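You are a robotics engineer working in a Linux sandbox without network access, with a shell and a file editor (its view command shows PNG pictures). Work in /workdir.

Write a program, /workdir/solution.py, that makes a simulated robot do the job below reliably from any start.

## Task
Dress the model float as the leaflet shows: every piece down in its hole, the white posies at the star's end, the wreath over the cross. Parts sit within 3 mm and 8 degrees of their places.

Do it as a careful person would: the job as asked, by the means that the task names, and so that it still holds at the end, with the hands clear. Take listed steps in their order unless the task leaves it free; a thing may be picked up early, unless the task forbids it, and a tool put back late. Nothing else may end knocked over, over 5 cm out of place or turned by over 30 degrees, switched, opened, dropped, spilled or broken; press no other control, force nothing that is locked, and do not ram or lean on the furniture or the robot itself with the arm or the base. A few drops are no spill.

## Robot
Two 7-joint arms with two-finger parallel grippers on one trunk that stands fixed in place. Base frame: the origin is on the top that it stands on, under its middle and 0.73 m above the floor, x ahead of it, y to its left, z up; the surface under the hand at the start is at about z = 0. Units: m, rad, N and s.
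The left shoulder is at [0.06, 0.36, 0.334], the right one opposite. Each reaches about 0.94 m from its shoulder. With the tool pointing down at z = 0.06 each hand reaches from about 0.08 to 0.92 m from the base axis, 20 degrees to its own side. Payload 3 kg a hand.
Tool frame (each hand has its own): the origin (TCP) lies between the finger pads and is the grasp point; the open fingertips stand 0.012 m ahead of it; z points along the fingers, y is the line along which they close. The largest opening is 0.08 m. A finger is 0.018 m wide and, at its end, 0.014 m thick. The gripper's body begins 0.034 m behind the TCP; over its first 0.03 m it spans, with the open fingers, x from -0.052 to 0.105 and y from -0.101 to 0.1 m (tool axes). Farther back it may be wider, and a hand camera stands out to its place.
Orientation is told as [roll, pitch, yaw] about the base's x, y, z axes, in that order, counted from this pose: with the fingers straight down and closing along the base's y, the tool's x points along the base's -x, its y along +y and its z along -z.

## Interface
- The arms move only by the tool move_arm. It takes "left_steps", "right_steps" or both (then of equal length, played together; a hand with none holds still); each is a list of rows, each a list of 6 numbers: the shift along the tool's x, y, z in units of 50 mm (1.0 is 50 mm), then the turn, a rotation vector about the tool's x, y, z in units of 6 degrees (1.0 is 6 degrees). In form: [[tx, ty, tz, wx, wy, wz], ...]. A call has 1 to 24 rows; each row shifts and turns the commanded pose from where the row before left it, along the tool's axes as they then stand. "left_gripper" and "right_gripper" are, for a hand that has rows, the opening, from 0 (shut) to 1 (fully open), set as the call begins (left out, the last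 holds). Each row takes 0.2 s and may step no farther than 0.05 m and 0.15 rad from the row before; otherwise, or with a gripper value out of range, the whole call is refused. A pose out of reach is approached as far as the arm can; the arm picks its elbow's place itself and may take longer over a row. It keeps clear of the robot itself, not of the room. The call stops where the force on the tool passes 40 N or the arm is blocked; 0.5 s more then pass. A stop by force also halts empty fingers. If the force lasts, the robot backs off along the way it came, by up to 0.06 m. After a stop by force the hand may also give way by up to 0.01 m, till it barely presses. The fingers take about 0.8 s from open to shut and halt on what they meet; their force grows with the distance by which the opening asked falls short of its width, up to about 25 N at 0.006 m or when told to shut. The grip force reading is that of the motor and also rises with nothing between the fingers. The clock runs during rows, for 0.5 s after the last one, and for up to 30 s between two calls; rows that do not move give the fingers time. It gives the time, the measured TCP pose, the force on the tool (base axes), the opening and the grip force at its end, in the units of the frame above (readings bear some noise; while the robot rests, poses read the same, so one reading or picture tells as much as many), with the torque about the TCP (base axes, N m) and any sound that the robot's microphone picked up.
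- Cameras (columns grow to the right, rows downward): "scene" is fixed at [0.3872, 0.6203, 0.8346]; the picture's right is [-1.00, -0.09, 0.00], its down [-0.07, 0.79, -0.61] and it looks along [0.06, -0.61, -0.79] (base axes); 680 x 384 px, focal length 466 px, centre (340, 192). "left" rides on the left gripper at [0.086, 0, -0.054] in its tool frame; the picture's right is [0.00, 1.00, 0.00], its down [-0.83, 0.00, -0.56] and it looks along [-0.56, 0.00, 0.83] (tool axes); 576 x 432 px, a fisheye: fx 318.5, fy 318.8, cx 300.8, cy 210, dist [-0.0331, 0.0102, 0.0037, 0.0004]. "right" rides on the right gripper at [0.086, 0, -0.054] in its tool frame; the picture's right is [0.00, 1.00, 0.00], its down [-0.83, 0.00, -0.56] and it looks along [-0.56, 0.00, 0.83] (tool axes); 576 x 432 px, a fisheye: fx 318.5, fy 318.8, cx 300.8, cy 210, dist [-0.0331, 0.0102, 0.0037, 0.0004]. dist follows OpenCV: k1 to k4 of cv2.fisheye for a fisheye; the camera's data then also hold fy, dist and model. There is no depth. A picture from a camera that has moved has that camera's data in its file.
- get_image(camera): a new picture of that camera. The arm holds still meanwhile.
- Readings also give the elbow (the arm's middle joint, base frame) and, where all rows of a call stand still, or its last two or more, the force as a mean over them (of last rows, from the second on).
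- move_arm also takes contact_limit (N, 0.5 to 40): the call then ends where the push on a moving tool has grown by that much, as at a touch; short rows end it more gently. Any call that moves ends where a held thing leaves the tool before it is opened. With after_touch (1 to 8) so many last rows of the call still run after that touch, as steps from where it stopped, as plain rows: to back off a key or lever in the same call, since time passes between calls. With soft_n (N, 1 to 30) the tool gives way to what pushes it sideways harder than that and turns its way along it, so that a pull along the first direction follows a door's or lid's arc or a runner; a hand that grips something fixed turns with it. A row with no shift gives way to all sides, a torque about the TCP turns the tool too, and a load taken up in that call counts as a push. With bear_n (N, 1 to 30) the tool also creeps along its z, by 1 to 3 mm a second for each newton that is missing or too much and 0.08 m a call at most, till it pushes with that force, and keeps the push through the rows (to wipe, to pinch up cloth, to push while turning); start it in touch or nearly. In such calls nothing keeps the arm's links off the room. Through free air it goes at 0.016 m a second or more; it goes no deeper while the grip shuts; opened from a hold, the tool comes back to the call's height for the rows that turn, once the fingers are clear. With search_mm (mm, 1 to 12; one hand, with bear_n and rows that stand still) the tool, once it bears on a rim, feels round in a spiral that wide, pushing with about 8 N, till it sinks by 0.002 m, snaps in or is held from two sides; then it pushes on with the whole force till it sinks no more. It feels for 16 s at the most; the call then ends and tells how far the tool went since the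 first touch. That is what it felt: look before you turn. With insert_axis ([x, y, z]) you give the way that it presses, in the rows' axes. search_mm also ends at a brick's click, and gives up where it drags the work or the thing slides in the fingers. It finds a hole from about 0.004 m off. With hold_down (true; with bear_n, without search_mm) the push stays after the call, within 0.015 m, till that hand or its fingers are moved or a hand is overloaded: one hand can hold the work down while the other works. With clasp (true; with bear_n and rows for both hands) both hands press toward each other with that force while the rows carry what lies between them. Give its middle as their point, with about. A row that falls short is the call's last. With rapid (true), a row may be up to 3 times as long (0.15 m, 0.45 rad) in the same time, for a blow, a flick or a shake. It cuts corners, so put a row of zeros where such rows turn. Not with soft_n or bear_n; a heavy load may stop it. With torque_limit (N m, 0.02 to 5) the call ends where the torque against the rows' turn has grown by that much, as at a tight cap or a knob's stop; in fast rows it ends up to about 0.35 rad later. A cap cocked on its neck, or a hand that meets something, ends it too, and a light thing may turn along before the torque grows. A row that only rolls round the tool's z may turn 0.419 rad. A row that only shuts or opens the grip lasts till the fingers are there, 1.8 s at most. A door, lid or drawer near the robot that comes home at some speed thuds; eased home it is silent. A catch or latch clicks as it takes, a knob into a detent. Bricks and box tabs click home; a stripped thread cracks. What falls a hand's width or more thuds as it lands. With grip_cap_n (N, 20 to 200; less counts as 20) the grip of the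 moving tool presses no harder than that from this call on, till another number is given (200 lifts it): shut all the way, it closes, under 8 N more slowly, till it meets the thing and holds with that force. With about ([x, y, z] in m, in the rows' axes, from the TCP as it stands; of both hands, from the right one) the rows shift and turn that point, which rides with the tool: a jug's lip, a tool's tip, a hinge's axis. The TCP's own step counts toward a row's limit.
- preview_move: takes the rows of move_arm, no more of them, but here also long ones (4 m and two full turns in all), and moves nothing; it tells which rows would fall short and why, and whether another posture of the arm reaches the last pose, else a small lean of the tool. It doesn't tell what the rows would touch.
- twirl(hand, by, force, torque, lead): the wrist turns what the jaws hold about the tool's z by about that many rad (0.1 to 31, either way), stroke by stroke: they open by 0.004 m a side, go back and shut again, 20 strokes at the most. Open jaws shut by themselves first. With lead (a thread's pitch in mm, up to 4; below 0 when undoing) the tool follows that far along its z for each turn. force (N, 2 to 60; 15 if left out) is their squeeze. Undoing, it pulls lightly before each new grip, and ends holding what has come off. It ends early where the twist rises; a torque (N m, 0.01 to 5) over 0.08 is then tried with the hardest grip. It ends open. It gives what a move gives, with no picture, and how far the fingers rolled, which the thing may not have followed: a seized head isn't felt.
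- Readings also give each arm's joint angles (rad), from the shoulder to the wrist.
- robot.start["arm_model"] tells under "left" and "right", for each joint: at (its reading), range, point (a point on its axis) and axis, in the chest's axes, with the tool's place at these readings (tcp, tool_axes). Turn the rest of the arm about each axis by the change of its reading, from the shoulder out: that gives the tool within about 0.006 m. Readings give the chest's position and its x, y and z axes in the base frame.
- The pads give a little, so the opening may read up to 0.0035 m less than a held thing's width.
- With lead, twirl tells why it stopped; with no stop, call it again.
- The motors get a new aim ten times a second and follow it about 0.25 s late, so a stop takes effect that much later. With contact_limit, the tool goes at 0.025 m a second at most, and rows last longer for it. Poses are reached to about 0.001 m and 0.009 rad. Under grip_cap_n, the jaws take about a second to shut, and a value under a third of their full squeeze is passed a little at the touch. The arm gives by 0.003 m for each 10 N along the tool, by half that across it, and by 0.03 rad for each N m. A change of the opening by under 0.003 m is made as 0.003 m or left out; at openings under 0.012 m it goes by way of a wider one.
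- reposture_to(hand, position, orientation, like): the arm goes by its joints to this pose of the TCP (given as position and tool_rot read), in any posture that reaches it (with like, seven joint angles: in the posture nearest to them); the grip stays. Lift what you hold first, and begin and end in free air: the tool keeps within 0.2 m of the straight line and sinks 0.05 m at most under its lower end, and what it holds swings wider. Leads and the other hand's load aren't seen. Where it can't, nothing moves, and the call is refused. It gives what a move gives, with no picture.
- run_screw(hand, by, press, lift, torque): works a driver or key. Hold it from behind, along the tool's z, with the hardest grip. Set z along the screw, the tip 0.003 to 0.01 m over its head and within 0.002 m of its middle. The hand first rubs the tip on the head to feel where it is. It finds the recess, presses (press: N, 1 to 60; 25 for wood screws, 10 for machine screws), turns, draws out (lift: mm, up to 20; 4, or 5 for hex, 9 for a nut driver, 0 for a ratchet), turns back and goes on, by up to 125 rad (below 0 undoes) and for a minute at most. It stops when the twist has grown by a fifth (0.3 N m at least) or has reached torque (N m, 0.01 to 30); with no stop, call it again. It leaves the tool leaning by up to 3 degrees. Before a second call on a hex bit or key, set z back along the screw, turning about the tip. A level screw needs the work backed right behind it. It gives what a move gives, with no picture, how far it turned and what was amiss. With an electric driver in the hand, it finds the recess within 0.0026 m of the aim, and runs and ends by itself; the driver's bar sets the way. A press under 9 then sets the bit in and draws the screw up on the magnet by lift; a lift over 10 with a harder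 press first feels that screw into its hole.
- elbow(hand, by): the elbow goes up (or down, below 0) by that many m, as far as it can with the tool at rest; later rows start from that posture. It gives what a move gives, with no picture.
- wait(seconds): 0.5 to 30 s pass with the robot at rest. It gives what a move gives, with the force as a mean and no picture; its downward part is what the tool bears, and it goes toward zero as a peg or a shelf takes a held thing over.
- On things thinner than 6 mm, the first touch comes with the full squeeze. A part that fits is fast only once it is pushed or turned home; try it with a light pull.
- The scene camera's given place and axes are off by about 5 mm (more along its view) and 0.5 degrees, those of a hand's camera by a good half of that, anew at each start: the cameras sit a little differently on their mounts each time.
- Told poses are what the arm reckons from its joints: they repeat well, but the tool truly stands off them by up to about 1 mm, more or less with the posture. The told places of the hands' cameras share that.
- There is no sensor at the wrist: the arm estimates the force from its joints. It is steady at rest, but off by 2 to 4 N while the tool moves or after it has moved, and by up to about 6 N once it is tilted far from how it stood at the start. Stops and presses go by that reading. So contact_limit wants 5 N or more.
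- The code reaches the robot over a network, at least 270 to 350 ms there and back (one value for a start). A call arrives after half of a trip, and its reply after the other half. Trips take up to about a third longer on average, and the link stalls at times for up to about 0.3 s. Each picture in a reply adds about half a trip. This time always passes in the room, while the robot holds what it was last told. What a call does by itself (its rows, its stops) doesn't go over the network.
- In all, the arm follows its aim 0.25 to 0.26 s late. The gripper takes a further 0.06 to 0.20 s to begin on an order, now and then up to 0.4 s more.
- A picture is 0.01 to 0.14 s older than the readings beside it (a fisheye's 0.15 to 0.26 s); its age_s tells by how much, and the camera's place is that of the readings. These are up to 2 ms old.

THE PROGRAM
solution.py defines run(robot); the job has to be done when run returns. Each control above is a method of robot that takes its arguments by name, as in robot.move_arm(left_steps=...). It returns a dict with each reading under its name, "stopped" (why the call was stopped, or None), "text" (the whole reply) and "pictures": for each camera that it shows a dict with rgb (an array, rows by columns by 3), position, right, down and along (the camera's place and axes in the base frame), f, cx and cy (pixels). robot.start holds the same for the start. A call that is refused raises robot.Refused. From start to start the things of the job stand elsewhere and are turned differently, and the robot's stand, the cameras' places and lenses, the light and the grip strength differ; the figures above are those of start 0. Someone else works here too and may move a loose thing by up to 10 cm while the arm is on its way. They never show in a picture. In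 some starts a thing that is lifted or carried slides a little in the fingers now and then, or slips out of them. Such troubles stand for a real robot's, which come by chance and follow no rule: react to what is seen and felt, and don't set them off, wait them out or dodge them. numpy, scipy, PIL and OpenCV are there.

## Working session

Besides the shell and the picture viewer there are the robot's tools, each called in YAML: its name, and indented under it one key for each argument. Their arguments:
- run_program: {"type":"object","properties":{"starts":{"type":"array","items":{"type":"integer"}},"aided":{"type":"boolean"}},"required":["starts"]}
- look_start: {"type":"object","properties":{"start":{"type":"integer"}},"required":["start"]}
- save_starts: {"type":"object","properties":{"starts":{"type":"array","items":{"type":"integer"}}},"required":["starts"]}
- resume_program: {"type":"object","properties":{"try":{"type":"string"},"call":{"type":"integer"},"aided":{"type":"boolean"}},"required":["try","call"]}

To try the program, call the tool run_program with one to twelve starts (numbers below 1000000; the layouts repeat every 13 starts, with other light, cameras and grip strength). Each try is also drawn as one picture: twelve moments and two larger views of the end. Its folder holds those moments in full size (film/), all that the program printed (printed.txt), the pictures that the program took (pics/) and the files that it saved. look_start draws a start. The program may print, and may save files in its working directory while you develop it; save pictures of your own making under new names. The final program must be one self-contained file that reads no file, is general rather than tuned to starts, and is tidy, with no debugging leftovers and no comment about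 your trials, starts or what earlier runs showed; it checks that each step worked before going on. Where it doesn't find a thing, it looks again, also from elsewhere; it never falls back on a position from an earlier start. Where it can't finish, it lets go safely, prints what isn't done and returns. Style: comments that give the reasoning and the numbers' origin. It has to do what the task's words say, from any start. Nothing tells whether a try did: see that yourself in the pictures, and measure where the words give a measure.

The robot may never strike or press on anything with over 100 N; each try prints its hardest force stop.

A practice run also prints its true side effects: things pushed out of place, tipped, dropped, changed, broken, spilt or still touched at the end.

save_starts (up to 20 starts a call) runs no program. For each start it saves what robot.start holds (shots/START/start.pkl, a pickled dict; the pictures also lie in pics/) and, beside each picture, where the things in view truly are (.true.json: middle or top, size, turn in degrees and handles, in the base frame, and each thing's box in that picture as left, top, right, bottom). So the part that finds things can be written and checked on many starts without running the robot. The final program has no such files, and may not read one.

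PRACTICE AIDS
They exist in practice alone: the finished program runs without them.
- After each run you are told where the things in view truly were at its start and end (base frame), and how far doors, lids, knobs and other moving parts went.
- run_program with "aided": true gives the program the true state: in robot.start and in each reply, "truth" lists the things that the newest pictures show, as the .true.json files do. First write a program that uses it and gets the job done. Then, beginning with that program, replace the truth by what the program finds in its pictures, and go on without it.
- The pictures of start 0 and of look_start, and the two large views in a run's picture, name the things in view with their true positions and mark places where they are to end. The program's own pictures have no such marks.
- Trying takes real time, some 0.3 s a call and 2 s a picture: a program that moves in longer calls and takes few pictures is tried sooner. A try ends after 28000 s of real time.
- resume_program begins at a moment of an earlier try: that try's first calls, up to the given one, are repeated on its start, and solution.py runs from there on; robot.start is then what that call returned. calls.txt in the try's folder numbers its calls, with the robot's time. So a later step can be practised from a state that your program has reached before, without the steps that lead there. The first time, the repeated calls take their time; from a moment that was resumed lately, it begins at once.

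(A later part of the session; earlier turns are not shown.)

```bash
cd /workdir; cat src/70_job.py
```

```text
# ---------------------------------------------------------------- the job

# The sweep over the table: the spot that a camera looks at, its heading (degrees) and its lean (rad).
# Each part of the table shows in three pictures or more, and the headings differ enough to calibrate by.
SWEEP = {"right": [(0.66, -0.3, 45, 0), (0.7, -0.15, 0, 0.15), (0.55, -0.38, -45, 0),
                   (0.43, 0, -60, 0.1), (0.43, 0, 45, 0), (0.43, 0.02, 110, 0.3)],
         "left": [(0.3, 0.3, 0, 0.1), (0.45, 0.02, 45, 0), (0.43, 0, -45, 0),
                  (0.4, 0.02, -120, 0.2), (0.15, 0.17, -135, 0.25), (0.2, 0.2, -45, 0)]}
# How far a piece may be from where it was gripped (tool axes), and how far from a guess once it has slid.
# The pads hold it far more truly than one picture can tell its distance or its lean.
FIRM = np.array([1 * MM, 0.7 * MM, 0.1 * MM, 1.5 * DEG, 0.2 * DEG, 2 * DEG])
SLID = np.array([2.5 * MM, 0.7 * MM, 2.5 * MM, 1 * DEG, 5 * DEG, 2 * DEG])
THINNEST = 4 * MM  # the least opening that an 8 mm pin can read
PATIENCE = 12  # setbacks in a row before a step is put off
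ROUNDS = 2     # times that the steps are gone through
RESCUES = 10   # moves that may be spent on pieces before their turn


class Job:
    def __init__(self, robot):
        readings = dict(robot.start)
        self.arms = left, right = [Arm(robot, side, readings) for side in ("left", "right")]
        left.other, right.other = right, left
        self.scene, self.sure = None, False  # what lies where, and whether that still holds
        self.setbacks, self.tried = 0, []    # since the last success: their number, and the tool poses that the hand came down to
        self.rescues, self.left_lying = 0, []

    # ------------------------------------------------------------ moving and looking

    def travel(self, arm, posture, heights, opening=None):
        """Take the arm to a posture; the fingers move only once they are up."""
        corners = find_path(arm, posture, heights)
        way = list(arm.forward(np.vstack([evenly(corners), posture]))[0])
        by_joints = np.abs(np.diff(corners, axis=0)).max() > 0.5
        if (by_joints or opening and opening > arm.width + 5 * MM) and not arm.is_at(way[0], 4 * MM):
            arm.expect_free(arm.follow([way.pop(0)]))
        if by_joints:
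            for corner in corners[1:]:
                arm.turn_joints(corner)
            way = way[-1:]
        if not arm.is_at(way[-1], 4 * MM) or opening is not None and abs(opening - arm.width) > 2 * MM:
            arm.expect_free(arm.follow(way, opening=opening))

    def park(self, arm, work, heights):
        """Have the arm wait at home while the other works at a pose. Its shoulder isn't turned with the other hand near it."""
        waiting = waiting_postures(arm, work[None])[0]
        if np.abs(waiting - arm.joints)[:6].max() > 0.4:
            if near_foot(arm, arm.other.tool):
                self.travel(arm.other, home(arm.other), heights)
            self.travel(arm, waiting, heights)

    def go(self, arm, goal, heights, opening=None, work=None):
        """Take the tool to the goal, in the posture that suits the pose where it will then work."""
        work = goal if work is None else work
        posture, spare = arm.solve(goal[None], reachable(arm, work[None], heights)[1])
        if spare[0] < 0:
            raise Hitch(f"the {arm.side} hand can't reach its aim")
        self.park(arm.other, work, heights)
        self.travel(arm, posture[0], heights, opening)

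    def look(self, arm, expected=None):
        """A picture, in which the load is measured first: it may have slid."""
        view = arm.look()
        if arm.load:
            self.find_load(arm, view, expected)
        view.robot_parts += [holder.held for holder in self.arms if holder.load]
        return view

    def look_at(self, arm, target, heading, lean=0.45, distance=0.2, heights=None):
        """Take the camera over a target; unless told otherwise, so high that a thing that was moved isn't hit."""
        scenery = None if heights is UNSEEN else self.scene.heights()
        heights, target = heights or self.scene.safe_heights(), np.asarray(target)
        self.go(arm, viewpoint(arm, target, heading, lean, distance, heights, scenery), heights,
                opening=None if arm.load else OPEN)
        return self.look(arm)

    def find_load(self, arm, view, expected):
        load, tool = arm.load, arm.tool
        if arm.width < THINNEST:
            arm.load = None
            raise Trouble(f"the {load.kind} has slipped out of the fingers")
        others = self.scene.around(arm.held, 0)
        best = Fit(load.model, tool @ load.gripped, [view], FIRM, tool, others, spreads=(5, 2.5, 1.5))
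        if best.support < 0.65:
            # It slides between the pads and turns about the line that they close along.
            slides = RANDOM.normal(size=(1500, 6)) * (7 * MM, 0, 11 * MM, 0, 12 * DEG, 0)
            poses = tool @ pose(slides[:, :3], rot(slides[:, 3:])) @ load.gripped
            backdrop = [Backdrop(view, self.scene.table, self.scene.things)]
            guesses = list(poses[np.argsort(-judge(backdrop, load.model, poses, every=2)[0])[:6]])
            guesses += [tool @ between(load.gripped, load.untouched, share) for share in (0, 0.5, 1)]
            guesses += [] if expected is None else [expected]
            slid = max((Fit(load.model, T, [view], SLID, tool, others, spreads=(6, 4, 2.5, 1.5)) for T in guesses),
                       key=lambda fit: fit.support)
            # A piece that hasn't slid may seem up to 3.5 mm off in such a loose fit.
            if slid.support > max(best.support + 0.1, 0.5) and not sits_at(load.kind, slid.T, tool @ load.gripped, 3.5 * MM, 4 * DEG):
                best, load.gripped = slid, inv(tool) @ slid.T
        load.support = best.support
        if best.support > 0.5:  # against a ground of its own colour, a fit is worse than the last one
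            load.T = inv(tool) @ best.T

    # ------------------------------------------------------------ taking stock

    def survey(self):
        """Look over the whole table from above all that can stand on it, then nearer by for what is still missing."""
        sweeps = {arm: [] for arm in self.arms}
        for arm in self.arms:
            if arm.width < THINNEST:
                arm.load = None
        for arm in self.arms:
            shift = RANDOM.uniform(-25, 25) if self.scene else 0  # a second sweep shouldn't miss what the first did
            for x, y, heading, lean in SWEEP[arm.side]:
                with contextlib.suppress(Hitch):
                    sweeps[arm].append(self.look_at(arm, (x, y, 0), (heading + shift) * DEG, lean, 0.39, UNSEEN))
            if len(sweeps[arm]) < 4:
                raise Trouble(f"the {arm.side} camera couldn't look over the table")
        views = [view for arm in self.arms for view in sweeps[arm]]
        untuned = [arm for arm in self.arms[::-1] if not arm.calibrated]
        for arm in untuned:
            arm.mount[:], arm.white[:] = np.eye(4), table_colour(sweeps[arm])
        scene = Scene(views, self.arms)
        for arm in untuned:
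            calibrate(scene.float, sweeps[arm], arm.mount)
        backdrops = scene.take_stock(views, self.scene)
        self.scene = scene
        for arm in untuned:
            self.tune(arm, sweeps[arm])
        for piece in list(scene.loose):  # from far off, one end of a lying piece may be taken for the other
            if piece in scene.loose and not scene.holder_of(piece):
                with contextlib.suppress(Trouble):
                    self.find_again(piece)
        for place in scene.hiding_places(backdrops) if scene.lacks() else []:
            if scene.lacks():
                with contextlib.suppress(Hitch):
                    self.search(place)
        self.sure = True

    def tune(self, arm, far_views):
        """Near views of the float tell a camera's shift on its mount from its turn; far ones alone can't."""
        scene, facing_in = self.scene, -arm.sign * 45 * DEG
        views = [self.look_at(arm, spot(scene.float.T, (0, 0, 0.09)), facing_in + turn * DEG, lean, 0.19, scene.heights())
                 for turn, lean in ((-90, 0.5), (0, 0.3), (90, 0.5))]
        calibrate(scene.float, far_views + views, arm.mount, scene.but(scene.float))
        for view in views:
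            scene.confirm([view])
        arm.calibrated = True

    def search(self, place, hunches=()):
        """Look at a place from three sides, with the arm that is half stretched there, and find what lies there anew."""
        scene, views = self.scene, []
        arm = min(self.arms, key=lambda arm: abs(np.linalg.norm((place - arm.points[0])[:2]) - 0.45) + bool(arm.load))
        out = place - arm.points[0]
        for turn in np.array([-80, 0, 80]) + RANDOM.uniform(-25, 25):
            with contextlib.suppress(Hitch):
                views.append(self.look_at(arm, place, np.arctan2(out[1], out[0]) + turn * DEG, 0.35, 0.26))
        if len(views) < 2:
            raise Hitch(f"the {arm.side} camera can't be brought over that spot")
        scene.confirm(views)
        lying = [piece for piece in scene.loose if not scene.holder_of(piece) and np.linalg.norm((piece.centre - place)[:2]) < 0.05]
        scene.loose = [piece for piece in scene.loose if piece not in lying]
        scene.find_pieces([Backdrop(view, scene.table, scene.things) for view in views], [*hunches, *lying])

    def find_again(self, piece):
        """Find a piece whose pose is in doubt; one that was let go of or pushed may have rolled on."""
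        scene = self.scene
        scene.loose.remove(piece)
        missing = scene.missing(piece.kind)
        for _ in range(2):
            with contextlib.suppress(Hitch):
                self.search(piece.centre, [Thing(piece.kind, piece.model, piece.T, FREE)])
            if scene.missing(piece.kind) < missing:
                return
        raise Trouble(f"the {piece.kind} isn't where it was")

    def measure(self, piece, views):
        """Find the piece and what stands near it as this hand's camera sees them."""
        scene = self.scene
        scene.confirm(views[-1:])
        for other in scene.loose:
            if other is not piece and np.linalg.norm(other.centre - piece.centre) < 0.16:
                fit = Fit(other.model, other.T, views, other.slack / 2, others=scene.around(other))
                if fit.count > 25 and fit.support > 0.55 and (other.slack is FLAT or len(views) > 2):
                    other.T = fit.T
        fit = scene.fit(piece, views[-1:] if piece.slack is FLAT else views, spreads=(6, 4, 2, 1.5))
        if fit.support < 0.35:
            raise Trouble(f"the {piece.kind} isn't where it was")
        piece.T = on_table(piece)

    def inspect(self):
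        """Whether every piece shows in its place, seen from the float's four sides. Those that don't are struck out."""
        scene, views = self.scene, []
        for arm in self.arms:
            for turn in (0, 90):
                views.append(self.look_at(arm, spot(scene.float.T, (0, 0, 0.12)), -arm.sign * (45 + turn) * DEG, 0.6, 0.3))
        scene.confirm(views)
        for place, piece in list(scene.seated.items()):
            fit = Fit(piece.model, piece.T, views, FREE / 2, others=scene.around(piece), spreads=(4, 2, 1.5))
            # A piece in its hole can't be 3 mm off, but such a fit may be; one that isn't in stands 12 mm high.
            if fit.count > 30 and (fit.support < 0.35 or not sits_at(piece.kind, fit.T, piece.T, 4 * MM)):
                del scene.seated[place]
        return len(scene.seated) == len(PLACES)

    # ------------------------------------------------------------ taking a piece

    def best_first(self, moves):
        """Picks or pushes by their merit; those like one that led nowhere come later."""
        def merit(move):
            return move.merit - sum(0.5 + 2 * (angle(T[:3, 0], move.tool[:3, 0]) < 15 * DEG) for T in self.tried
                                    if np.linalg.norm((T - move.tool)[:3, 3]) < 0.02)
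        return sorted(moves, key=merit, reverse=True)

    def choose_pick(self, pieces, places, arms):
        """The best way to take one of the pieces that leads on to one of the places; else one to lay it down by."""
        scene, spare, seen = self.scene, [], set()
        for grips in (square_grips, askew_grips):
            picks = self.best_first([pick for piece in pieces for pick in list_picks(piece, scene.but(piece), arms, grips)])
            for pick in picks if places else []:
                load = pick.load
                like = (pick.arm, pick.site, *np.round(load.T[:3, 2], 1), round(load.T[2, 3] / (3 * MM)),
                        *np.round(load.T[:3, 0] * bool(TURNS[load.kind]), 1))
                if like not in seen and len(seen) < 40:
                    seen.add(like)
                    if (pick.site.role == "head" and self.choose_place(pick.arm, load, places)
                            or pick.site.role == "foot" and plan_handover(pick.arm, load, scene.safe_heights())):
                        return pick
            spare += picks
            if any(pick.margin > 3 * MM for pick in spare):
                break
        for pick in spare:  # only a hand that stands across the piece by 40 degrees can lean far enough to lay it flat
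            pick.merit += 4 * min(angle(pick.tool[:3, 2], -pick.piece.T[:3, 2]), 45 * DEG)
        return next(iter(self.best_first(spare)), None)

    def choose_push(self, piece, arms):
        if self.scene.holder_of(piece) and piece.kind != "wreath":  # its pin holds it
            return None
        return next(iter(self.best_first(list_pushes(piece, self.scene.but(piece), arms, self.scene.table))), None)

    def choose_clearing(self, piece):
        """A pick or a push that takes a neighbour out of the hand's way to the piece."""
        scene = self.scene
        fixed, neighbours = [*scene.fixtures, *scene.seated.values()], [other for other in scene.loose if other is not piece]
        picks = [pick for grips in (square_grips, askew_grips) for pick in list_picks(piece, fixed, self.arms, grips)]
        crowds = sorted((in_the_way(pick, neighbours) for pick in self.best_first(picks)[:60]), key=len)
        for other in dict.fromkeys(other for crowd in crowds for other in crowd):
            if move := self.choose_pick([other], [], self.arms) or self.choose_push(other, self.arms):
                return move
        return None

    def choose_rescue(self, places):
        """A pick or a push for a piece so near the float that what goes in before it would hem it in."""
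        scene = self.scene
        for piece in scene.loose if self.rescues < RESCUES else []:
            if piece not in self.left_lying and FLOAT.distance(spot(inv(scene.float.T), piece.centre)) < 0.12:
                step = next(place.step for place in PLACES if place.kind == piece.kind)
                by_then = scene.fixtures + [scene.piece_at(place) for place in PLACES if place.step <= step]
                if not any(pick.margin >= 3 * MM for pick in list_picks(piece, by_then, self.arms)):
                    own = [place for place in places if place.kind == piece.kind]
                    if move := self.choose_pick([piece], own, self.arms) or self.choose_push(piece, self.arms):
                        self.rescues += 1
                        return move
                self.left_lying.append(piece)
        return None

    def hover(self, move, choose):
        """Measure a piece from near by, choose the move anew and bring the hand over its start. Gives that move, or None."""
        arm, piece, scene = move.arm, move.piece, self.scene
        self.tried.append(move.tool)
        # One view places a piece that rests on a known level; a leaning one needs views from several sides.
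        views = [self.look_at(arm, piece.centre, heading_of(move.tool) + turn * DEG)
                 for turn in ((0,) if piece.slack is FLAT else (-70, 70, 0))]
        self.measure(piece, views)
        for _ in range(3):
            self.tried.pop()
            if not (move := choose()):
                raise Hitch(f"seen from near by, the {piece.kind} can't be got at")
            self.tried.append(move.tool)
            self.go(arm, clear_above(move.start, None, scene.heights(), 0.03), scene.heights(), move.opening, move.tool)
            before, point = piece.T, spot(inv(piece.T), move.tool[:3, 3])
            views.append(self.look(arm))
            self.measure(piece, views)
            shift = spot(piece.T - before, point)
            if np.linalg.norm(shift) < 2 * MM:
                break
        move.tool = shifted(move.tool, shift)
        return move

    def take(self, pick, places):
        arm, piece = pick.arm, pick.piece
        pick = self.hover(pick, lambda: self.choose_pick([piece], places, [arm]))
        if not arm.feel_to([pick.start, pick.tool]):
            arm.withdraw(ahead(arm.tool, -0.01))
            raise Trouble(f"the hand met something on its way to the {piece.kind}")
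        self.close_on(arm, piece, pick.site, pick.opening)
        self.scene.loose.remove(piece)
        arm.withdraw(raised(arm.tool, 0.03))
        self.look(arm)

    def close_on(self, arm, piece, site, opening):
        arm.grip(0)
        # The pads give by up to 3.5 mm; a piece that is gripped askew may turn square only once it is lifted.
        if not site.width - 6 * MM < arm.width < max(site.width + 5 * MM, opening - 4 * MM):
            arm.grip(opening)
            arm.withdraw(ahead(arm.tool, -RUN_IN))
            raise Trouble(f"the fingers didn't close on the {piece.kind} as they should")
        arm.load = Load(piece, arm.tool, site, opening)

    def push(self, push):
        arm, piece = push.arm, push.piece
        push = self.hover(push, lambda: self.choose_push(piece, [arm]))
        if not arm.feel_to([push.tool]):
            arm.withdraw(raised(arm.tool, 0.02))
            raise Trouble(f"the hand met something on its way down to the {piece.kind}")
        arm.feel_to([shifted(push.tool, push.stroke)])
        piece.T = shifted(piece.T, (arm.tool - push.tool)[:3, 3] * (1, 1, 0))
        back = shifted(arm.tool, -4 * MM * unit(push.stroke))
        arm.follow([back, raised(back, 0.03)], step=0.006, preview=False)
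        self.find_again(piece)

    def lay_down(self, arm):
        scene, load = self.scene, arm.load
        tool = plan_rest(arm, load, scene.things, scene.table)
        scene.confirm([self.look_at(arm, spot(tool @ load.T, load.model.centre), heading_of(tool))])
        tool = plan_rest(arm, load, scene.things, scene.table)  # it may have slid on the way
        self.go(arm, clear_above(tool, load, scene.heights(), 0.02), scene.heights(), work=tool)
        arm.feel_to([tool])
        piece, arm.load = arm.held, None
        scene.loose.append(piece)
        arm.grip(max(load.opening, arm.width + 2 * FINGER_GAP))
        arm.withdraw(raised(arm.tool, 0.04))
        self.find_again(piece)

    def hand_over(self, giver, give, take):
        """The other hand takes the piece by its head, from where its own camera sees it."""
        taker, load, site, heights = giver.other, giver.load, SITES[giver.load.kind][0], self.scene.safe_heights()
        planned, grip = load.T, inv(give @ load.T) @ take
        self.go(giver, give, heights)
        self.look(giver)
        if not sits_at(load.kind, load.T, planned, 2.5 * MM):
            return  # it has slid, so the meeting is planned anew
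        piece, views = giver.held, []
        self.travel(taker, taker.solve(ahead(piece.T @ grip, -0.09)[None], taker.solve(take[None])[0])[0][0], heights, site.opening)
        try:
            for back in (0.035, 0):
                views.append(taker.look())
                fit = Fit(piece.model, giver.held.T, views, np.array([2.5 * MM] * 3 + [0.7 * DEG] * 3), spreads=(6, 4, 2, 1.5))
                if fit.support < 0.35:
                    raise Hitch(f"the {load.kind} isn't where the {giver.side} hand should hold it")
                piece.T = fit.T if TURNS[load.kind] else turned_like(fit.T, piece.T, 0)
                if not taker.feel_to([ahead(piece.T @ grip, -back)]):
                    raise Hitch("the hands met")
            self.close_on(taker, piece, site, site.opening)
        except Trouble:
            taker.withdraw(ahead(take, -0.1), step=0.02)
            self.look(giver)
            raise
        giver.load = None
        giver.grip(load.opening + 4 * MM)
        giver.withdraw(ahead(giver.tool, -0.08), step=0.02)
        self.look(taker)

    # ------------------------------------------------------------ putting it in

    def choose_place(self, arm, load, places):
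        """The first of the places that the load can be put into, and the tool's pose for that."""
        scene = self.scene
        for place in places:
            if place.kind == load.kind:
                goal = scene.goal(place)
                tool = plan_place(arm, load, goal, spot_map(scene.things, goal[:3, 3]), scene.heights())
                if tool is not None:
                    return place, tool
        return None

    def measure_goal(self, place, view):
        """Where the piece is to end as this camera sees it; what carries it stands a little loose in its own hole."""
        scene = self.scene
        scene.confirm([view])
        if not place.on:
            return scene.goal(place)
        carrier = scene.seated[place.on]
        fit = Fit(carrier.model, carrier.T, [view], PLAY, carrier.T, scene.around(carrier), spreads=(4, 2, 1.5))
        return (fit.T if fit.support > 0.4 else carrier.T) @ inv(place.on.T) @ place.T

    def seat(self, arm, place, tool):
        scene, load = self.scene, arm.load
        scene.confirm([self.look_at(arm, scene.goal(place)[:3, 3], heading_of(tool))])
        if not (choice := self.choose_place(arm, load, [place])):
            return
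        goal, tool = scene.goal(place), choice[1]
        near = spot_map(scene.things, goal[:3, 3])
        depth = -near.room(carry(goal, load.model.cloud), MM).min()  # how far it has to go in
        self.go(arm, clear_above(tool, load, scene.heights(), depth + 0.02), scene.heights(), work=tool)
        for lift in (depth + 4 * MM, -2 * MM):
            goal = turned_like(self.measure_goal(place, self.look(arm)), arm.held.T, TURNS[load.kind])
            tool = goal @ flat_pose(0, 0, 0, load.tries[0] * DEG) @ inv(load.T)
            if not clearance(near, raised(tool, 6 * MM)[None], load.opening)[0]:
                return  # it has slid, so the way in is planned anew
            arm.feel_to([raised(tool, max(depth + 4 * MM, arm.tool[2, 3] - tool[2, 3])), raised(tool, lift)], step=0.02 if lift > 0 else 0.004)
        if arm.tool[2, 3] - tool[2, 3] > 5 * MM:  # on the rim it would stand 12 mm high
            arm.feel_for_hole()
        self.look(arm, expected=goal)
        load.tries.pop(0)
        # With its pin half way in, it drops home by itself; the spiral may have left it leaning in the pads.
        miss = inv(goal) @ arm.held.T
        if miss[2, 3] > 6.5 * MM or np.linalg.norm(miss[:2, 3]) > 8 * MM or miss[2, 2] < np.cos(15 * DEG):
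            arm.withdraw(raised(arm.tool, depth + 0.02))
            raise Hitch(f"the {load.kind} doesn't go into its place")
        self.let_go(arm, goal, near)
        scene.seat(place)

    def let_go(self, arm, goal, near):
        """Open as wide as there is room for, centre the fingers on the piece so that neither hooks it, and lift them off."""
        load, arm.load = arm.load, None
        piece = inv(arm.tool) @ goal
        centred = arm.tool @ pose(spot(piece, UP * inv(piece)[2, 3]) * (0, 1, 0))
        openings = np.minimum(load.opening + np.array([0, 5, 10]) * MM, OPEN)
        roomy = clearance(near, np.array([raised(centred, 2 * MM)] * 3), openings) >= 3 * MM
        arm.grip(openings[roomy].max(initial=load.opening))
        arm.follow([centred, raised(centred, 0.05)], 0.0125, preview=False)
        if self.scene.shows(load.kind, goal, self.look(arm)):
            return
        arm.grip(0)
        if arm.width < THINNEST:
            raise Trouble(f"the {load.kind} didn't stay in its place")
        arm.load = load
        self.look(arm)
        raise Hitch(f"the {load.kind} has clung to a finger")

    # ------------------------------------------------------------ the whole

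    def due(self, step):
        """The step's open places that can be filled; after three setbacks another one comes first."""
        seated = self.scene.seated
        places = [place for place in PLACES if place.step == step and place not in seated and (not place.on or place.on in seated)]
        turn = self.setbacks // 3 % max(len(places), 1)
        return places[turn:] + places[:turn]

    def advance(self, places):
        """Do the next thing toward filling one of the places."""
        scene = self.scene
        if arm := next((arm for arm in self.arms if arm.load), None):
            wanted = arm.load.support > 0.4 and arm.load.tries and any(place.kind == arm.load.kind for place in places)
            if wanted and (choice := self.choose_place(arm, arm.load, places)):
                self.seat(arm, *choice)
            elif wanted and (meetings := plan_handover(arm, arm.load, scene.safe_heights())):
                self.hand_over(arm, *meetings[RANDOM.integers(len(meetings)) if self.setbacks else 0])
            else:
                self.lay_down(arm)
            return
        pieces = [piece for piece in scene.loose if any(piece.kind == place.kind for place in places)]
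        if not pieces:
            self.setbacks += 3  # three surveys that don't show it are enough
            raise Trouble(f"no {places[0].kind} is to be seen")
        move = self.choose_rescue(places) or self.choose_pick(pieces, places, self.arms)
        for piece in pieces:
            move = move or self.choose_push(piece, self.arms) or self.choose_clearing(piece)
        if isinstance(move, Pick):
            self.take(move, places if move.piece in pieces else [])
        elif move:
            self.push(move)
        else:
            self.search(pieces[0].centre)
            raise Hitch(f"the {pieces[0].kind} can't be got at")

    def fill(self, step):
        """Fill the places of one step of the leaflet. After a trouble, and after every fourth hitch, the table is surveyed anew."""
        self.setbacks, self.tried, moves = 0, [], 0
        while self.setbacks < PATIENCE and moves < 3 * PATIENCE:
            try:
                if not self.sure:
                    self.survey()
                if not (places := self.due(step)):
                    return
                self.advance(places)
                moves += 1
                if len(self.due(step)) < len(places):
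                    self.setbacks, self.tried, moves = 0, [], 0
            except (Trouble, ValueError) as trouble:  # the latter is a fit that had nothing to go by
                print(f"Setback: {trouble}.")
                self.setbacks += 1
                self.sure = self.sure and isinstance(trouble, Hitch) and self.setbacks % 4 > 0

    def run(self):
        for _ in range(ROUNDS):
            for step in sorted({place.step for place in PLACES}):
                self.fill(step)
            with contextlib.suppress(Trouble):
                if self.scene and self.inspect():
                    break
            self.sure = False
        for arm in self.arms:
            with contextlib.suppress(Trouble):
                if arm.load:
                    self.lay_down(arm)
            with contextlib.suppress(Trouble):
                self.park(arm, arm.other.tool, UNSEEN)
        left_open = [place.kind for place in PLACES if not self.scene or place not in self.scene.seated]
        print("Not in place: " + ", ".join(left_open) + "." if left_open else "The float is dressed.")


def run(robot):
    Job(robot).run()
```

```bash
cd /workdir; cat src/60_plans.py
```

```text
# ---------------------------------------------------------------- paths

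def forearm_is_clear(arm, q, heights, margin=0.01):
    """For n postures: whether the forearm keeps off the things on the table."""
    return heights.room(arm.balls(q)[:, :7], LINK + margin).min(1) > LINK + margin - 0.01


def keeps_off_stand(arm, q):
    hand = carry(arm.forward(q)[0], ROUGH_HAND[ROUGH_HAND[:, 2] < -0.1])
    return (KEEP_OUT_MAP.room(arm.balls(q)[:, :7], LINK - 0.015).min(1) > 0.04) & (KEEP_OUT_MAP.room(hand, 0).min(1) > 0)


def arm_is_clear(arm, q, heights):
    return forearm_is_clear(arm, q, heights) & keeps_off_stand(arm, q)


def bulk(load):
    """Points on the hand and on what it holds, in the tool frame."""
    return ROUGH_HAND if load is None else np.vstack([ROUGH_HAND, carry(load.T, load.model.cloud[::5])])


def gap_between(arm, q, other_q):
    """For n postures of both arms: the least distance between them and what they hold, roughly."""
    tools, others = arm.forward(q)[0], arm.other.forward(other_q)[0]
    mine, theirs = arm.balls(q), arm.other.balls(other_q)
    gaps = [np.linalg.norm(mine[:, :, None] - theirs[:, None], axis=-1).min((1, 2)) - 2 * LINK]
    for own, balls, hand, load in ((tools, mine, others, arm.load), (others, theirs, tools, arm.other.load)):
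        gaps.append(OPEN_HAND.distance(carry(inv(hand), balls)).min(1) - LINK)
        if np.linalg.norm((own - hand)[:, :3, 3], axis=1).min() < 0.4:
            gaps.append(OPEN_HAND.distance(carry(inv(hand) @ own, bulk(load)[::2])).min(1))
    return np.min(gaps, axis=0)


def evenly(corners):
    """Postures at most 0.1 rad apart from each corner to the next."""
    return np.vstack([corners[0], *(np.linspace(a, b, int(np.abs(b - a).max() / 0.1) + 2)[1:] for a, b in zip(corners, corners[1:]))])


def find_path(arm, posture, heights):
    """The corners of the way across to a posture, at the lowest safe height; it is reached straight up and left straight down."""
    ends, points, other = np.array([arm.joints, posture]), bulk(arm.load), arm.other.joints[None]
    tools = np.array([arm.tool, arm.forward(ends)[0][1]])
    levels = tools[:, 2, 3].min() + np.array([0, 0.03, 0.06, 0.1, 0.14, 0.18, 0.23, 0.28, 0.34, 0.42])

    def lifted(T, q):
        return arm.solve(shifted(T, np.outer(np.maximum(levels - T[..., 2, 3], 0), UP)), q)

    (ups, spare_up), (downs, spare_down) = lifted(tools[0], ends[0]), lifted(tools[1], ends[1])
    middles, spare_middle = lifted(arm.forward((ups + downs) / 2)[0], (ups + downs) / 2)
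    fair = np.flatnonzero((spare_up > 0) & (spare_down > 0))
    # If the even way is barred, one that swings out through the arm's home may be free, or one whose sag is lifted.
    ways = [[ups[k], downs[k]] for k in fair]
    ways += [[ups[k], np.r_[home(arm)[:6], (ups[k, 6] + downs[k, 6]) / 2], downs[k]] for k in fair]
    ways += [[ups[k], middles[k], downs[k]] for k in fair if spare_middle[k] > 0]
    best, best_gap = None, -np.inf
    for corners in ways:
        q = evenly(corners)
        swept = carry(arm.forward(q)[0], points)
        # The arm lags by a quarter second, which cuts 2 cm off the corners.
        if heights.room(swept, 0.025).min() > 0.015 and forearm_is_clear(arm, evenly([*corners, posture]), heights).all():
            # The robot guards against meeting itself, but may then refuse; so of the ways, the one with most room is taken.
            gap = gap_between(arm, evenly([ends[0], *corners, posture]), other).min()
            gap -= 0.1 * (KEEP_OUT_MAP.room(swept, 0).min() < 0 or not keeps_off_stand(arm, q).all())
            if gap > best_gap + 0.005:
                best, best_gap = corners, gap
            if gap > min(0.05, gap_between(arm, ends, other).min() - 0.005):
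                break
    if best is None:
        raise Hitch(f"the {arm.side} arm has no free way")
    return best


def home(arm):
    """The posture in which an arm waits: drawn in, high on its own side and out of the other's way."""
    return np.array([arm.turn_toward(arm.points[0] + (0.9, 0.42 * arm.sign, 0)), -0.6, 0, 2.5, 0, 1.25, arm.REST[6]])


def near_foot(arm, tools):
    return np.linalg.norm(tools[..., :2, 3] - arm.points[0, :2], axis=-1) < 0.3


def waiting_postures(arm, tools):
    """The postures at home while the other hand is at these poses.

    Near this arm's foot, its wide shoulder is turned out of the way, and the third joint undoes the first one's
    turn. The upper arm keeps some lean: upright, the two joints would line up and the robot couldn't tell them apart.
    """
    turn = np.clip(arm.turn_toward(tools[:, :3, 3]) - home(arm)[0], -2.6, 2.6)
    tucked = np.outer(turn, (1, 0, -1, 0, 0, 0, 0)) + np.outer(np.cos(turn), (0, 0, 0, 0.3, 0, 0, 0)) + (0, 0.3, 0, -0.6, 0, 0, 0)
    return home(arm) + tucked * near_foot(arm, tools)[:, None]


def reachable(arm, tools, heights):
    """How far the joints stay from their ends, at the poses and 8 cm above them (below 0: the arm can't be there), and the postures."""
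    spares, postures = np.full(len(tools), -np.inf), np.zeros((len(tools), 7))
    waiting, open_ = waiting_postures(arm.other, tools), np.arange(len(tools))
    for swivel in (0, -0.7, 0.7, 2.2):
        q, spare = arm.solve(tools[open_], q if swivel > 1 else None, swivel)
        above, spare_above = arm.solve(raised(tools[open_], 0.08), q)
        spare = np.where(np.abs(q[:, 2]) < 1.3, np.minimum(spare, spare_above), -1)  # beyond, the shoulder has flipped over
        # The robot's guard wants a few centimetres round the other arm and the trunk's post: 6 cm counts as 0.4 rad, which is plenty.
        post = np.linalg.norm(arm.balls(q)[..., :2], axis=2).min(1) - LINK + 0.015
        room = 0.04 + 6 * np.minimum(gap_between(arm, q, waiting[open_]), post)
        room = np.where(forearm_is_clear(arm, q, heights, 0.035), room, np.minimum(room, 0.18))
        room = np.where(arm_is_clear(arm, q, heights) & forearm_is_clear(arm, above, heights), room, -1)
        worth = np.minimum(spare, room) - 0.035 * min(abs(swivel), 1.5)
        better = worth > spares[open_]
        spares[open_[better]], postures[open_[better]] = worth[better], q[better]
        # Laying the elbow over may win room; far over it is laid only to take the forearm past the post.
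        cramped = (spare > 0) & (room < np.minimum(spare, 0.3)) & ((swivel != 0.7) | (post < 0.045))
        open_, q = open_[cramped], q[cramped]
        if not len(open_):
            break
    return spares, postures


def heading_of(tool):
    """The way that the hand's camera faces."""
    return np.arctan2(-tool[0, 1], tool[1, 1])


def viewpoint(arm, target, heading, lean, distance, heights, scenery=None):
    """A tool pose from which the camera looks at the target, as near to the wish as the arm and the things allow."""
    turn, tilt = np.mgrid[-np.pi:np.pi:24j, -0.6:0.6:5j].reshape(2, -1)
    turn -= turn[np.abs(turn).argmin()]
    looking_down = np.array([[0, 1, 0], [1, 0, 0], [0, 0, -1]])
    axes = rot(np.outer(heading + turn, UP)) @ rot(np.outer(lean + tilt, (0, -1, 0))) @ looking_down
    reach = np.full(len(turn), float(distance))
    for _ in range(4):
        tools = pose(target - axes[:, :, 2] * reach[:, None], axes) @ inv(CAMERA)
        short = 0.017 - heights.room(carry(tools, bulk(arm.load)), 0.025).min(1)
        reach += np.clip(short + MM, 0, 0.2) / -axes[:, 2, 2]
    spare, q = reachable(arm, tools, heights)
    merit = -np.abs(turn) - 5 * tilt ** 2 - 8 * reach + 2 * np.minimum(spare, 0.4)
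    if scenery:
        sight = target - axes[:, None, :, 2] * np.arange(0.05, 0.25, 0.01)[:, None]
        merit -= 3 * (np.minimum(scenery.room(sight, 0), KEEP_OUT_MAP.room(sight, 0)).min(1) < 0)
    good = (spare > 0.12) & (short < 0) & (KEEP_OUT_MAP.room(carry(tools, bulk(arm.load)), 0.02).min(1) > 0)
    if not good.any():
        raise Hitch(f"the {arm.side} camera can't be brought over that spot")
    return tools[np.argmax(np.where(good, merit, -np.inf))]


def clear_above(tool, load, heights, least):
    """The pose raised by so much at least, and till the hand and its load are over all that is near."""
    return raised(tool, max(least, 0.017 - heights.room(carry(tool, bulk(load)), 0.025).min()))


# ---------------------------------------------------------------- grips

FINGER_GAP = 3.5 * MM  # on each side of a piece; its place is known to a millimetre or so


class Site:
    """A place for the pads: the TCP's height on the piece's axis, the width there, and the way the fingers close.

    `across` is "x" or "y" of the piece, "round" for any way round the axis, or "z" for end to end.
    The mound has 16 "facets"; held by the ridges between them, it would roll in the pads.
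    """

    def __init__(self, role, height, width, across):
        self.role, self.height, self.width, self.across = role, height * MM, width * MM, across
        self.opening = min(self.width + 2 * FINGER_GAP, OPEN)


# A piece can be pushed home by its "head". From its "foot" the other hand can take its head.
# Held by any other site, it can at least be laid down where there is more room.
SITES = {
    "mound": [Site("head", 14, 54, "facets"), Site("head", 21.5, 53, "facets"), Site("foot", -14, 17.6, "x"), Site("foot", -14, 17.6, "y")],
    "knocker": [Site("head", 23, 12, "y"), Site("foot", -2, 42, "x"), Site("other", 8.5, 41, "z")],
    "candlestick": [Site("head", 31, 18, "round"), Site("foot", 1.5, 23.5, "round"), Site("foot", -4, 23.5, "round"),
                    Site("other", 14, 52, "z")],
    "white posy": [Site("head", 45, 29, "round"), Site("foot", 17, 22.5, "round"), Site("other", 24, 72, "z")],
    "lantern": [Site("head", 50, 28, "round"), Site("foot", 23, 24, "round"), Site("foot", 1.5, 23.5, "round")],
    "taper": [Site("head", 34, 12, "round"), Site("foot", 0, 12, "round")],
    # The lip of the cross's finial, at 111 mm, must lie on the pads' faces: on their edge it hooks.
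    "cross": [Site("head", 109.5, 13, "x"), Site("head", 100, 12, "y"), Site("foot", 15, 12, "x")],
    "wreath": [Site("head", 14, 40, "round")],
}
SITES["pink posy"] = SITES["white posy"]
PITCHES = {"head": [0] + [s * p for p in range(10, 51, 10) for s in (-1, 1)],
           "foot": [s * p for p in range(60, 181, 15) for s in (-1, 1)], "other": [0]}
RUN_IN = 0.025  # the last stretch to a piece goes along the fingers
SHALLOWEST = 9 * MM  # the fingertips have to pass a round piece's axis by 3 mm, or they squeeze it out


def grips_at(kind, site, turn_step, pitches):
    """Tool poses in the piece's frame. At pitch 0 the fingers point along the axis, from the head to the pin."""
    if site.across == "z":
        frames = [rot(UP * a) @ rot((s * np.pi / 2, 0, 0)) for a in np.arange(0, 360, turn_step) * DEG for s in (-1, 1)]
        pitches = [0]
    else:
        turns = {"round": np.arange(0, 360, turn_step), "facets": np.arange(11.25, 360, 22.5), "y": (0, 180), "x": (90, 270)}[site.across]
        frames = [rot(UP * a * DEG) @ FINGERS_DOWN for a in turns]
    pitched = pose((0, 0, site.height), np.array(frames)[None] @ rot(np.outer(pitches, (0, DEG, 0)))[:, None])
    # The piece must not touch the palm, nor the fingers while they stand open.
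    hand = Model(gripper_solids(site.opening), spacing=None)
    fits = hand.distance(carry(inv(pitched[:, 0]), MODELS[kind].cloud)).min(1) > 1.5 * MM
    return pitched[fits].reshape(-1, 4, 4)


def ahead(T, by):
    """The pose moved along the fingers."""
    return T @ pose(np.multiply.outer(by, UP))


def plan_handover(giver, load, heights):
    """Poses for both hands at which the other one can take the load by its head."""
    taker = giver.other
    site = SITES[load.kind][0]
    grips = load.T @ grips_at(load.kind, site, 15, [0, -12, 12])
    hand = Model(gripper_solids(load.opening), spacing=None)
    points = np.vstack([fingers(site.opening, 4), BODY[::4]])
    gaps = np.min([hand.distance(carry(ahead(grips, -back), points)).min(1) for back in (0, 0.03, 0.06)], axis=0)
    grips = grips[gaps >= min(gaps.max(), 6 * MM) - 0.1 * MM]
    if gaps.max() < 3 * MM:
        return []
    # Draw places between the arms, with the piece's head leaning to the taker.
    n = 800
    lean = rot(UP * (taker.sign * np.pi / 2 + RANDOM.uniform(-1.6, 1.6, (n, 1)))) @ rot(np.outer(RANDOM.uniform(0, 1.7, n), (0, 1, 0)))
    pieces = pose(RANDOM.uniform((0.36, -0.1, 0.2), (0.56, 0.1, 0.36), (n, 3)), lean @ rot(UP * RANDOM.uniform(-np.pi, np.pi, (n, 1))))
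    gives = pieces @ inv(load.T)
    gives = gives[(gives[:, 2, 2] < 0.1) & (gives[:, 1, 2] * taker.sign > 0.2)]
    gives = np.repeat(gives, 4, axis=0)
    takes = gives @ grips[RANDOM.integers(len(grips), size=len(gives))]
    low = np.minimum(heights.room(carry(gives, bulk(load)), 0.025).min(1), heights.room(carry(takes, ROUGH_HAND), 0.025).min(1))
    gives, takes = gives[low > 0.03], takes[low > 0.03]
    if not len(gives):
        return []
    (q_give, spare_give), (q_take, spare_take) = giver.solve(gives), taker.solve(takes)
    spare = np.min([spare_give, spare_take, giver.solve(ahead(gives, -0.08), q_give)[1],
                    taker.solve(ahead(takes, -0.1), q_take)[1]], axis=0)
    links = np.linalg.norm(giver.balls(q_give)[:, :, None] - taker.balls(q_take)[:, None], axis=-1).min((1, 2))
    good = (spare > 0.15) & (links > 2 * LINK + 0.05) & arm_is_clear(giver, q_give, heights) & arm_is_clear(taker, q_take, heights)
    strain = ((q_give - giver.REST) ** 2 + (q_take - taker.REST) ** 2) @ (giver.PULL + 0.03)
    merit = np.minimum(spare, 0.5) - 0.2 * strain - takes[:, 2, 3]
    return [(gives[k], takes[k]) for k in np.argsort(-merit) if good[k]][:6]


def plan_place(arm, load, goal, near, wide):
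    """The best tool pose that puts the load at the goal or turned alike, or None. `near` is a fine map of that spot.

    A piece drops its last millimetres by itself if the fingertips touch down first. One that is
    already in the fingers gets more leeway, lest a millimetre of error undo the plan it was taken by.
    """
    count, taken = TURNS[load.kind] or 36, load is arm.load
    tools = goal @ pose((0, 0, 0), rot(np.outer(np.arange(count) * 2 * np.pi / count, UP))) @ inv(load.T)
    if tools[0, 2, 2] > -np.cos((62 if taken else 56) * DEG):
        return None
    margin = clearance(near, raised(tools, (4.5 if taken else 2) * MM), load.opening)
    spare, q = reachable(arm, tools, wide)
    merit = 200 * np.minimum(margin, 6 * MM) + 2 * np.minimum(spare, 0.5) - 0.2 * np.abs(q[:, 6] - arm.joints[6])
    good = (margin >= (1 if taken else 2) * MM) & (spare > (0.08 if taken else 0.14))
    return tools[np.argmax(np.where(good, merit, -np.inf))] if good.any() else None


def squareness(site, piece_axes, tool_axes):
    """The direction in the piece that the fingers should close along, of those that the site allows the nearest."""
    closing = tool_axes[..., :, 1]
    axis = piece_axes[:, "xyz".find(site.across)]  # "round" and "facets" give the last, z
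    along = (closing @ axis)[..., None]
    return unit(along * axis if site.across in "xyz" else closing - along * axis)


def askew_grips(piece, site, heights):
    """Tool poses and openings that fit into corners where the hand can't line up with the piece.

    The fingers close up to 42 degrees off square, and the piece turns square as they shut. Each row of
    numbers is the hand's lean and heading, the grip's shift along the piece, and how much less deep it is.
    """
    cloud = carry(piece.T, piece.model.cloud)

    def grips(rows):
        tools = ahead(pose(carry(piece.T, np.outer(site.height + rows[:, 3], UP)), leaning(rows)), -rows[:, 4])
        x, y, z = np.abs(carry(inv(tools), cloud) + (0, 0, 0.1)).T
        passed = (x < 11.5 * MM) & (z < 0.114)
        openings = 2 * ((y * passed).max(0) + FINGER_GAP)
        skew = angle(squareness(site, piece.T[:3, :3], tools[:, :3, :3]), tools[:, :3, 1])
        return tools, openings, skew, (skew < 42 * DEG) & (openings < OPEN) & ~((z < 0.068) & (x < 56 * MM)).any(0)

    def merit_of(rows):
        tools, openings, skew, fits = grips(rows)
        merit = -3 * skew - np.hypot(rows[:, 0], rows[:, 1]) - 60 * np.abs(rows[:, 3]) - 80 * rows[:, 4]
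        body, tips = carry(tools[fits], BODY[::3]), carry(tools[fits], fingers(openings[fits], 4))
        body = np.concatenate([body, body[:, ::2] - RUN_IN * tools[fits, None, :3, 2]], 1)
        for margin, weight in ((3 * MM, 3), (4.5 * MM, 1)):
            short = np.hstack([margin + MM - heights.room(body, margin), 1.8 * MM - heights.room(tips, margin)])
            merit[fits] -= weight * np.sqrt(np.clip(short / (5 * MM), 0, 1).sum(1))
        return np.where(fits, merit, -np.inf)

    slide, shallow = 0 if site.across == "z" else 5 * MM, 12 * MM if site.across in "xy" else SHALLOWEST
    tools, openings, _, fits = grips(best_of(merit_of, (-0.8, -0.8, -4, -slide, 0), (0.8, 0.8, 4, slide, shallow))[0])
    return tools[fits], openings[fits]


def square_grips(piece, site, heights):
    """Tool poses and openings for all the grips that line up with the piece."""
    tools = piece.T @ grips_at(piece.kind, site, 7.5, PITCHES[site.role])
    tools = tools[tools[:, 2, 2] < -0.5]
    # A low piece is taken a little above its axis, so that the fingertips stay off what it lies on.
    short = 1.6 * MM - heights.room(carry(tools, fingers(site.opening, 3)), 0).min(1, initial=1)
    tools = ahead(tools, np.maximum(short, 0) / tools[:, 2, 2])[short < SHALLOWEST]
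    return tools, np.full(len(tools), site.opening)


class Load(Thing):
    """A piece in the fingers, posed in the tool frame: as it was gripped, and as it was last seen."""

    def __init__(self, piece, tool, site, opening):
        super().__init__(piece.kind, piece.model, inv(tool) @ piece.T)
        # The pads turn it square and centre it.
        self.untouched, middle = self.T, spot(self.T, UP * site.height)
        square = swing(squareness(site, self.T[:3, :3], np.eye(3)), np.eye(3)[1])
        self.T = self.gripped = pose(middle * (1, 0, 1), square) @ shifted(self.T, -middle)
        self.opening, self.support = opening, 1.0
        # The turns (degrees) at which it is yet to be tried in its hole. The mound's peg is hidden, and goes in within 4 degrees.
        self.tries = [0, 5, -5, 11, -11, 22, -22] if site.across == "facets" else [0, 0, 0]


class Pick:
    """A way to take a piece: with which arm, at which site, tool pose and opening, and how good a way it is."""

    def __init__(self, piece, arm, site, tool, opening, margin, merit):
        self.piece, self.arm, self.site, self.tool = piece, arm, site, tool
        self.opening, self.margin, self.merit = opening, margin, merit

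    @property
    def start(self):
        return ahead(self.tool, -RUN_IN)

    @property
    def load(self):
        return Load(self.piece, self.tool, self.site, self.opening)


def list_picks(piece, others, arms, grips=square_grips):
    """All ways to take the piece that keep clear of the others."""
    without, within = spot_map(others, piece.centre), Heights([piece], piece.centre, 0.1, MM)
    wide, picks = table_map(others), []
    for rank, site in enumerate(SITES[piece.kind]):
        tools, openings = grips(piece, site, without)
        before = ahead(tools, -RUN_IN)
        margin = np.minimum(clearance(without, tools, openings), clearance(without, before, openings))
        good = (margin >= 2 * MM) & (tools[:, 2, 2] < -np.cos(51 * DEG))
        good &= within.room(carry(before, fingers(openings, 3)), MM).min(1, initial=1) > 0
        # An upright hand is the easiest to place with, and its camera should look down rather than along.
        skew = angle(squareness(site, piece.T[:3, :3], tools[:, :3, :3]), tools[:, :3, 1])
        shallow = np.maximum(spot(inv(tools) @ piece.T, UP * site.height)[:, 2] - 3 * MM, 0)
        merit = (300 * np.minimum(margin, 4.5 * MM) + 50 * margin - 2.5 * angle(tools[:, :3, 2], -UP) + 0.5 * tools[:, 2, 0]
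                 - 6 * skew - 150 * shallow - 0.3 * rank - {"head": 0, "foot": 2, "other": 4}[site.role])
        best = np.argsort(np.where(good, -merit, np.inf))[:min(good.sum(), 200)]
        for arm in arms if len(best) else []:
            spare, q = reachable(arm, tools[best], wide)
            ease = 2 * np.minimum(spare, 0.4) - 0.1 * np.abs(q[:, 6] - arm.joints[6]) + arm.sign * piece.centre[1]
            picks += [Pick(piece, arm, site, tools[k], openings[k], margin[k], merit[k] + ease[i])
                      for i, k in enumerate(best) if spare[i] > 0.12]
    return picks


# ---------------------------------------------------------------- making room

def in_the_way(pick, pieces):
    """Those of the pieces that the hand would meet."""
    tools = np.array([pick.tool, pick.start])
    hand = carry(tools, np.vstack([BODY, fingers(pick.opening)])).reshape(-1, 3)
    return [piece for piece in pieces if np.linalg.norm((piece.centre - pick.piece.centre)[:2]) < 0.2
            and Heights([piece], piece.centre, 0.09, 2 * MM).room(hand, 4 * MM).min() < MM]


def roominess(heights, table, points, level):
    """How much space these places leave for the fingers (6 cm is enough), the palm (13 cm), the forearm at the post (19 cm), and to the table's edge."""
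    heights = heights.at_least(KEEP_OUT_MAP.map)
    return (2 * np.minimum(heights.apart(points, level + 0.008), 0.06) + np.minimum(heights.apart(points, level + 0.045), 0.13)
            + np.minimum(np.linalg.norm(points[..., :2], axis=-1), 0.19)
            + 3 * np.minimum(table.inside_by(points), 0.07) + 0.3 * np.minimum(table.inside_by(points), 0.2))


def plan_rest(arm, load, things, table):
    """A tool pose that lays the load on an open part of the table, as flat as the hand can lean for."""
    rows = RANDOM.uniform((-0.8, -0.8, -np.pi), (0.8, 0.8, np.pi), (3000, 3))
    tools, lean = pose((0, 0, 0), leaning(rows)), np.hypot(rows[:, 0], rows[:, 1])
    lowest = np.minimum(carry(tools @ load.T, load.model.corners)[..., 2].min(1) - 0.5 * MM,
                        carry(tools, np.vstack([fingers(load.opening, 9), BODY[::9]]))[..., 2].min(1) - 3 * MM)
    centres = spot(tools @ load.T, load.model.centre)
    tools = shifted(tools, -np.c_[centres[:, :2], lowest])
    tools = tools[np.argsort(centres[:, 2] - lowest + 0.004 * lean + (lean > 50 * DEG))[:100]]
    wide, spots = table_map(things), np.mgrid[0.05:0.9:0.02, -0.7:0.7:0.02, 0:1].reshape(3, -1).T
    merit = (roominess(wide, table, spots, 0) - 0.05 * np.linalg.norm(spots - arm.tool[:3, 3], axis=1)
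             - 0.5 * np.maximum(np.abs(np.linalg.norm((spots - arm.points[0])[:, :2], axis=1) - 0.5) - 0.17, 0))
    for _ in range(8):
        place = spots[merit.argmax()]
        there = shifted(tools, place)
        near = spot_map(things, place)
        spare = reachable(arm, there, wide)[0] * (near.room(carry(there @ load.T, load.model.cloud), 0.01).min(1) > 0)
        good = np.flatnonzero((spare > 0.2) & (clearance(near, there, load.opening) >= 2 * MM))
        if len(good):
            return there[good[0]]
        merit[np.linalg.norm(spots - place, axis=1) < 0.06] = -np.inf
    raise Hitch(f"there is no room to lay the {load.kind} down")


class Push:
    """A way to shove a piece with a fingertip: the hand comes down at the tool pose and moves by the stroke."""

    def __init__(self, piece, arm, tool, opening, stroke, merit):
        self.piece, self.arm, self.tool, self.opening, self.stroke, self.merit = piece, arm, tool, opening, stroke, merit

    @property
    def start(self):
        return self.tool


def list_strokes(piece, others, near, table):
    """Level shifts that are open to the piece, each with the room that it wins; the best first."""
    axis, cloud = piece.T[:3, 2], carry(piece.T, piece.model.cloud)
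    turns = np.arange(48) * 7.5 * DEG + np.arctan2(axis[1], axis[0])
    strokes = np.stack([np.cos(turns), np.sin(turns), 0 * turns], 1)[:, None] * np.arange(1, 10)[:, None] * 0.01
    # Shrunk by 3 mm, a wall doesn't bar the way of a piece that slides along it.
    sunk = min(near.room(cloud, -3 * MM).min(), 0) - 3 * MM
    free = np.cumprod(near.room(cloud + strokes[:, :, None], -3 * MM).min(2) > sunk, axis=1) > 0
    points = carry(piece.T, np.outer([site.height for site in SITES[piece.kind][:2]], UP))
    wide, level = table_map(others), cloud[:, 2].min()
    won = (roominess(wide, table, points + strokes[:, :, None], level) - roominess(wide, table, points, level)).mean(2)
    if not TURNS[piece.kind] and abs(axis[2]) < 0.5:  # pushed from the side, a round piece rolls on and on
        won *= np.where(np.abs(np.sin(turns - turns[0])) < 0.3, 1, 0.3)[:, None]
    won = np.where(free, won - 0.1 * np.linalg.norm(strokes, axis=2), 0)
    return [(strokes[k, won[k].argmax()], won[k].max()) for k in np.argsort(-won.max(1)) if won[k].max() > 0.025]


def list_pushes(piece, others, arms, table):
    """Ways to shove the piece to where there is more room.

    The hand comes down as far as it can. Each row of numbers is its lean and heading, its
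    opening, and where one fingertip stands: along the stroke and across it, from the piece's middle.
    """
    without, within = spot_map(others, piece.centre), Heights([piece], piece.centre, 0.24, MM)
    wide, pushes = table_map(others), []
    for stroke, won in list_strokes(piece, others, without, table)[:10]:
        for share in (1, 0.75, 0.5):  # it should end where the piece can be taken
            moved = Thing(piece.kind, piece.model, shifted(piece.T, share * stroke))
            if any(pick.margin >= 3 * MM for pick in list_picks(moved, others, [arms[0], arms[0].other])):
                stroke, won = share * stroke, won + 0.05
                break
        way, side = unit(stroke), np.cross(UP, unit(stroke))
        passed, soon = without.along(stroke).at_least(within.map), within.along(way * 9 * MM)

        def hands(rows, every):
            openings = np.where(rows[:, 3] > 0.012, rows[:, 3], 0)
            tools = pose(piece.centre + rows[:, 4:] @ [way, side], leaning(rows))
            tools = shifted(tools, -tools[:, :3, 1] * (openings[:, None] / 2 + 7 * MM) - tools[:, :3, 2] * 12 * MM)
            tips = carry(tools, fingers(openings, every))
            lift = np.outer(-np.minimum(passed.room(carry(tools, BODY[::every]), 3 * MM).min(1) - 3 * MM,
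                                        passed.room(tips, 3 * MM).min(1) - 1.5 * MM), UP)
            tips += lift[:, None]
            bite = -soon.room(tips, 0)
            touch = bite > 0
            off_line = np.abs((((tips - piece.centre) @ side) * touch).sum(1)) / np.maximum(touch.sum(1), 1)
            merit = np.minimum(bite.max(1), 10 * MM) - 0.5 * off_line - 0.003 * np.hypot(rows[:, 0], rows[:, 1])
            return shifted(tools, lift), openings, merit - 0.2 * np.maximum(np.abs(rows[:, 5]) - 0.01, 0)

        rows = best_of(lambda rows: hands(rows, 3)[2], (-0.7, -0.7, -4, -0.02, -piece.model.radius - 0.02, -0.02),
                       (0.7, 0.7, 4, 0.06, piece.model.radius, 0.02))[0]
        tools, openings, merit = hands(rows, 1)
        good = np.flatnonzero(merit > 2 * MM)
        for arm in arms if len(good) else []:
            spare = np.minimum(reachable(arm, tools[good], wide)[0], reachable(arm, shifted(tools[good], stroke), wide)[0])
            pushes += [Push(piece, arm, tools[k], openings[k], stroke, 300 * merit[k] + 20 * won) for k in good[spare > 0.12]]
        if len(pushes) > 40:
            break
    return pushes
```

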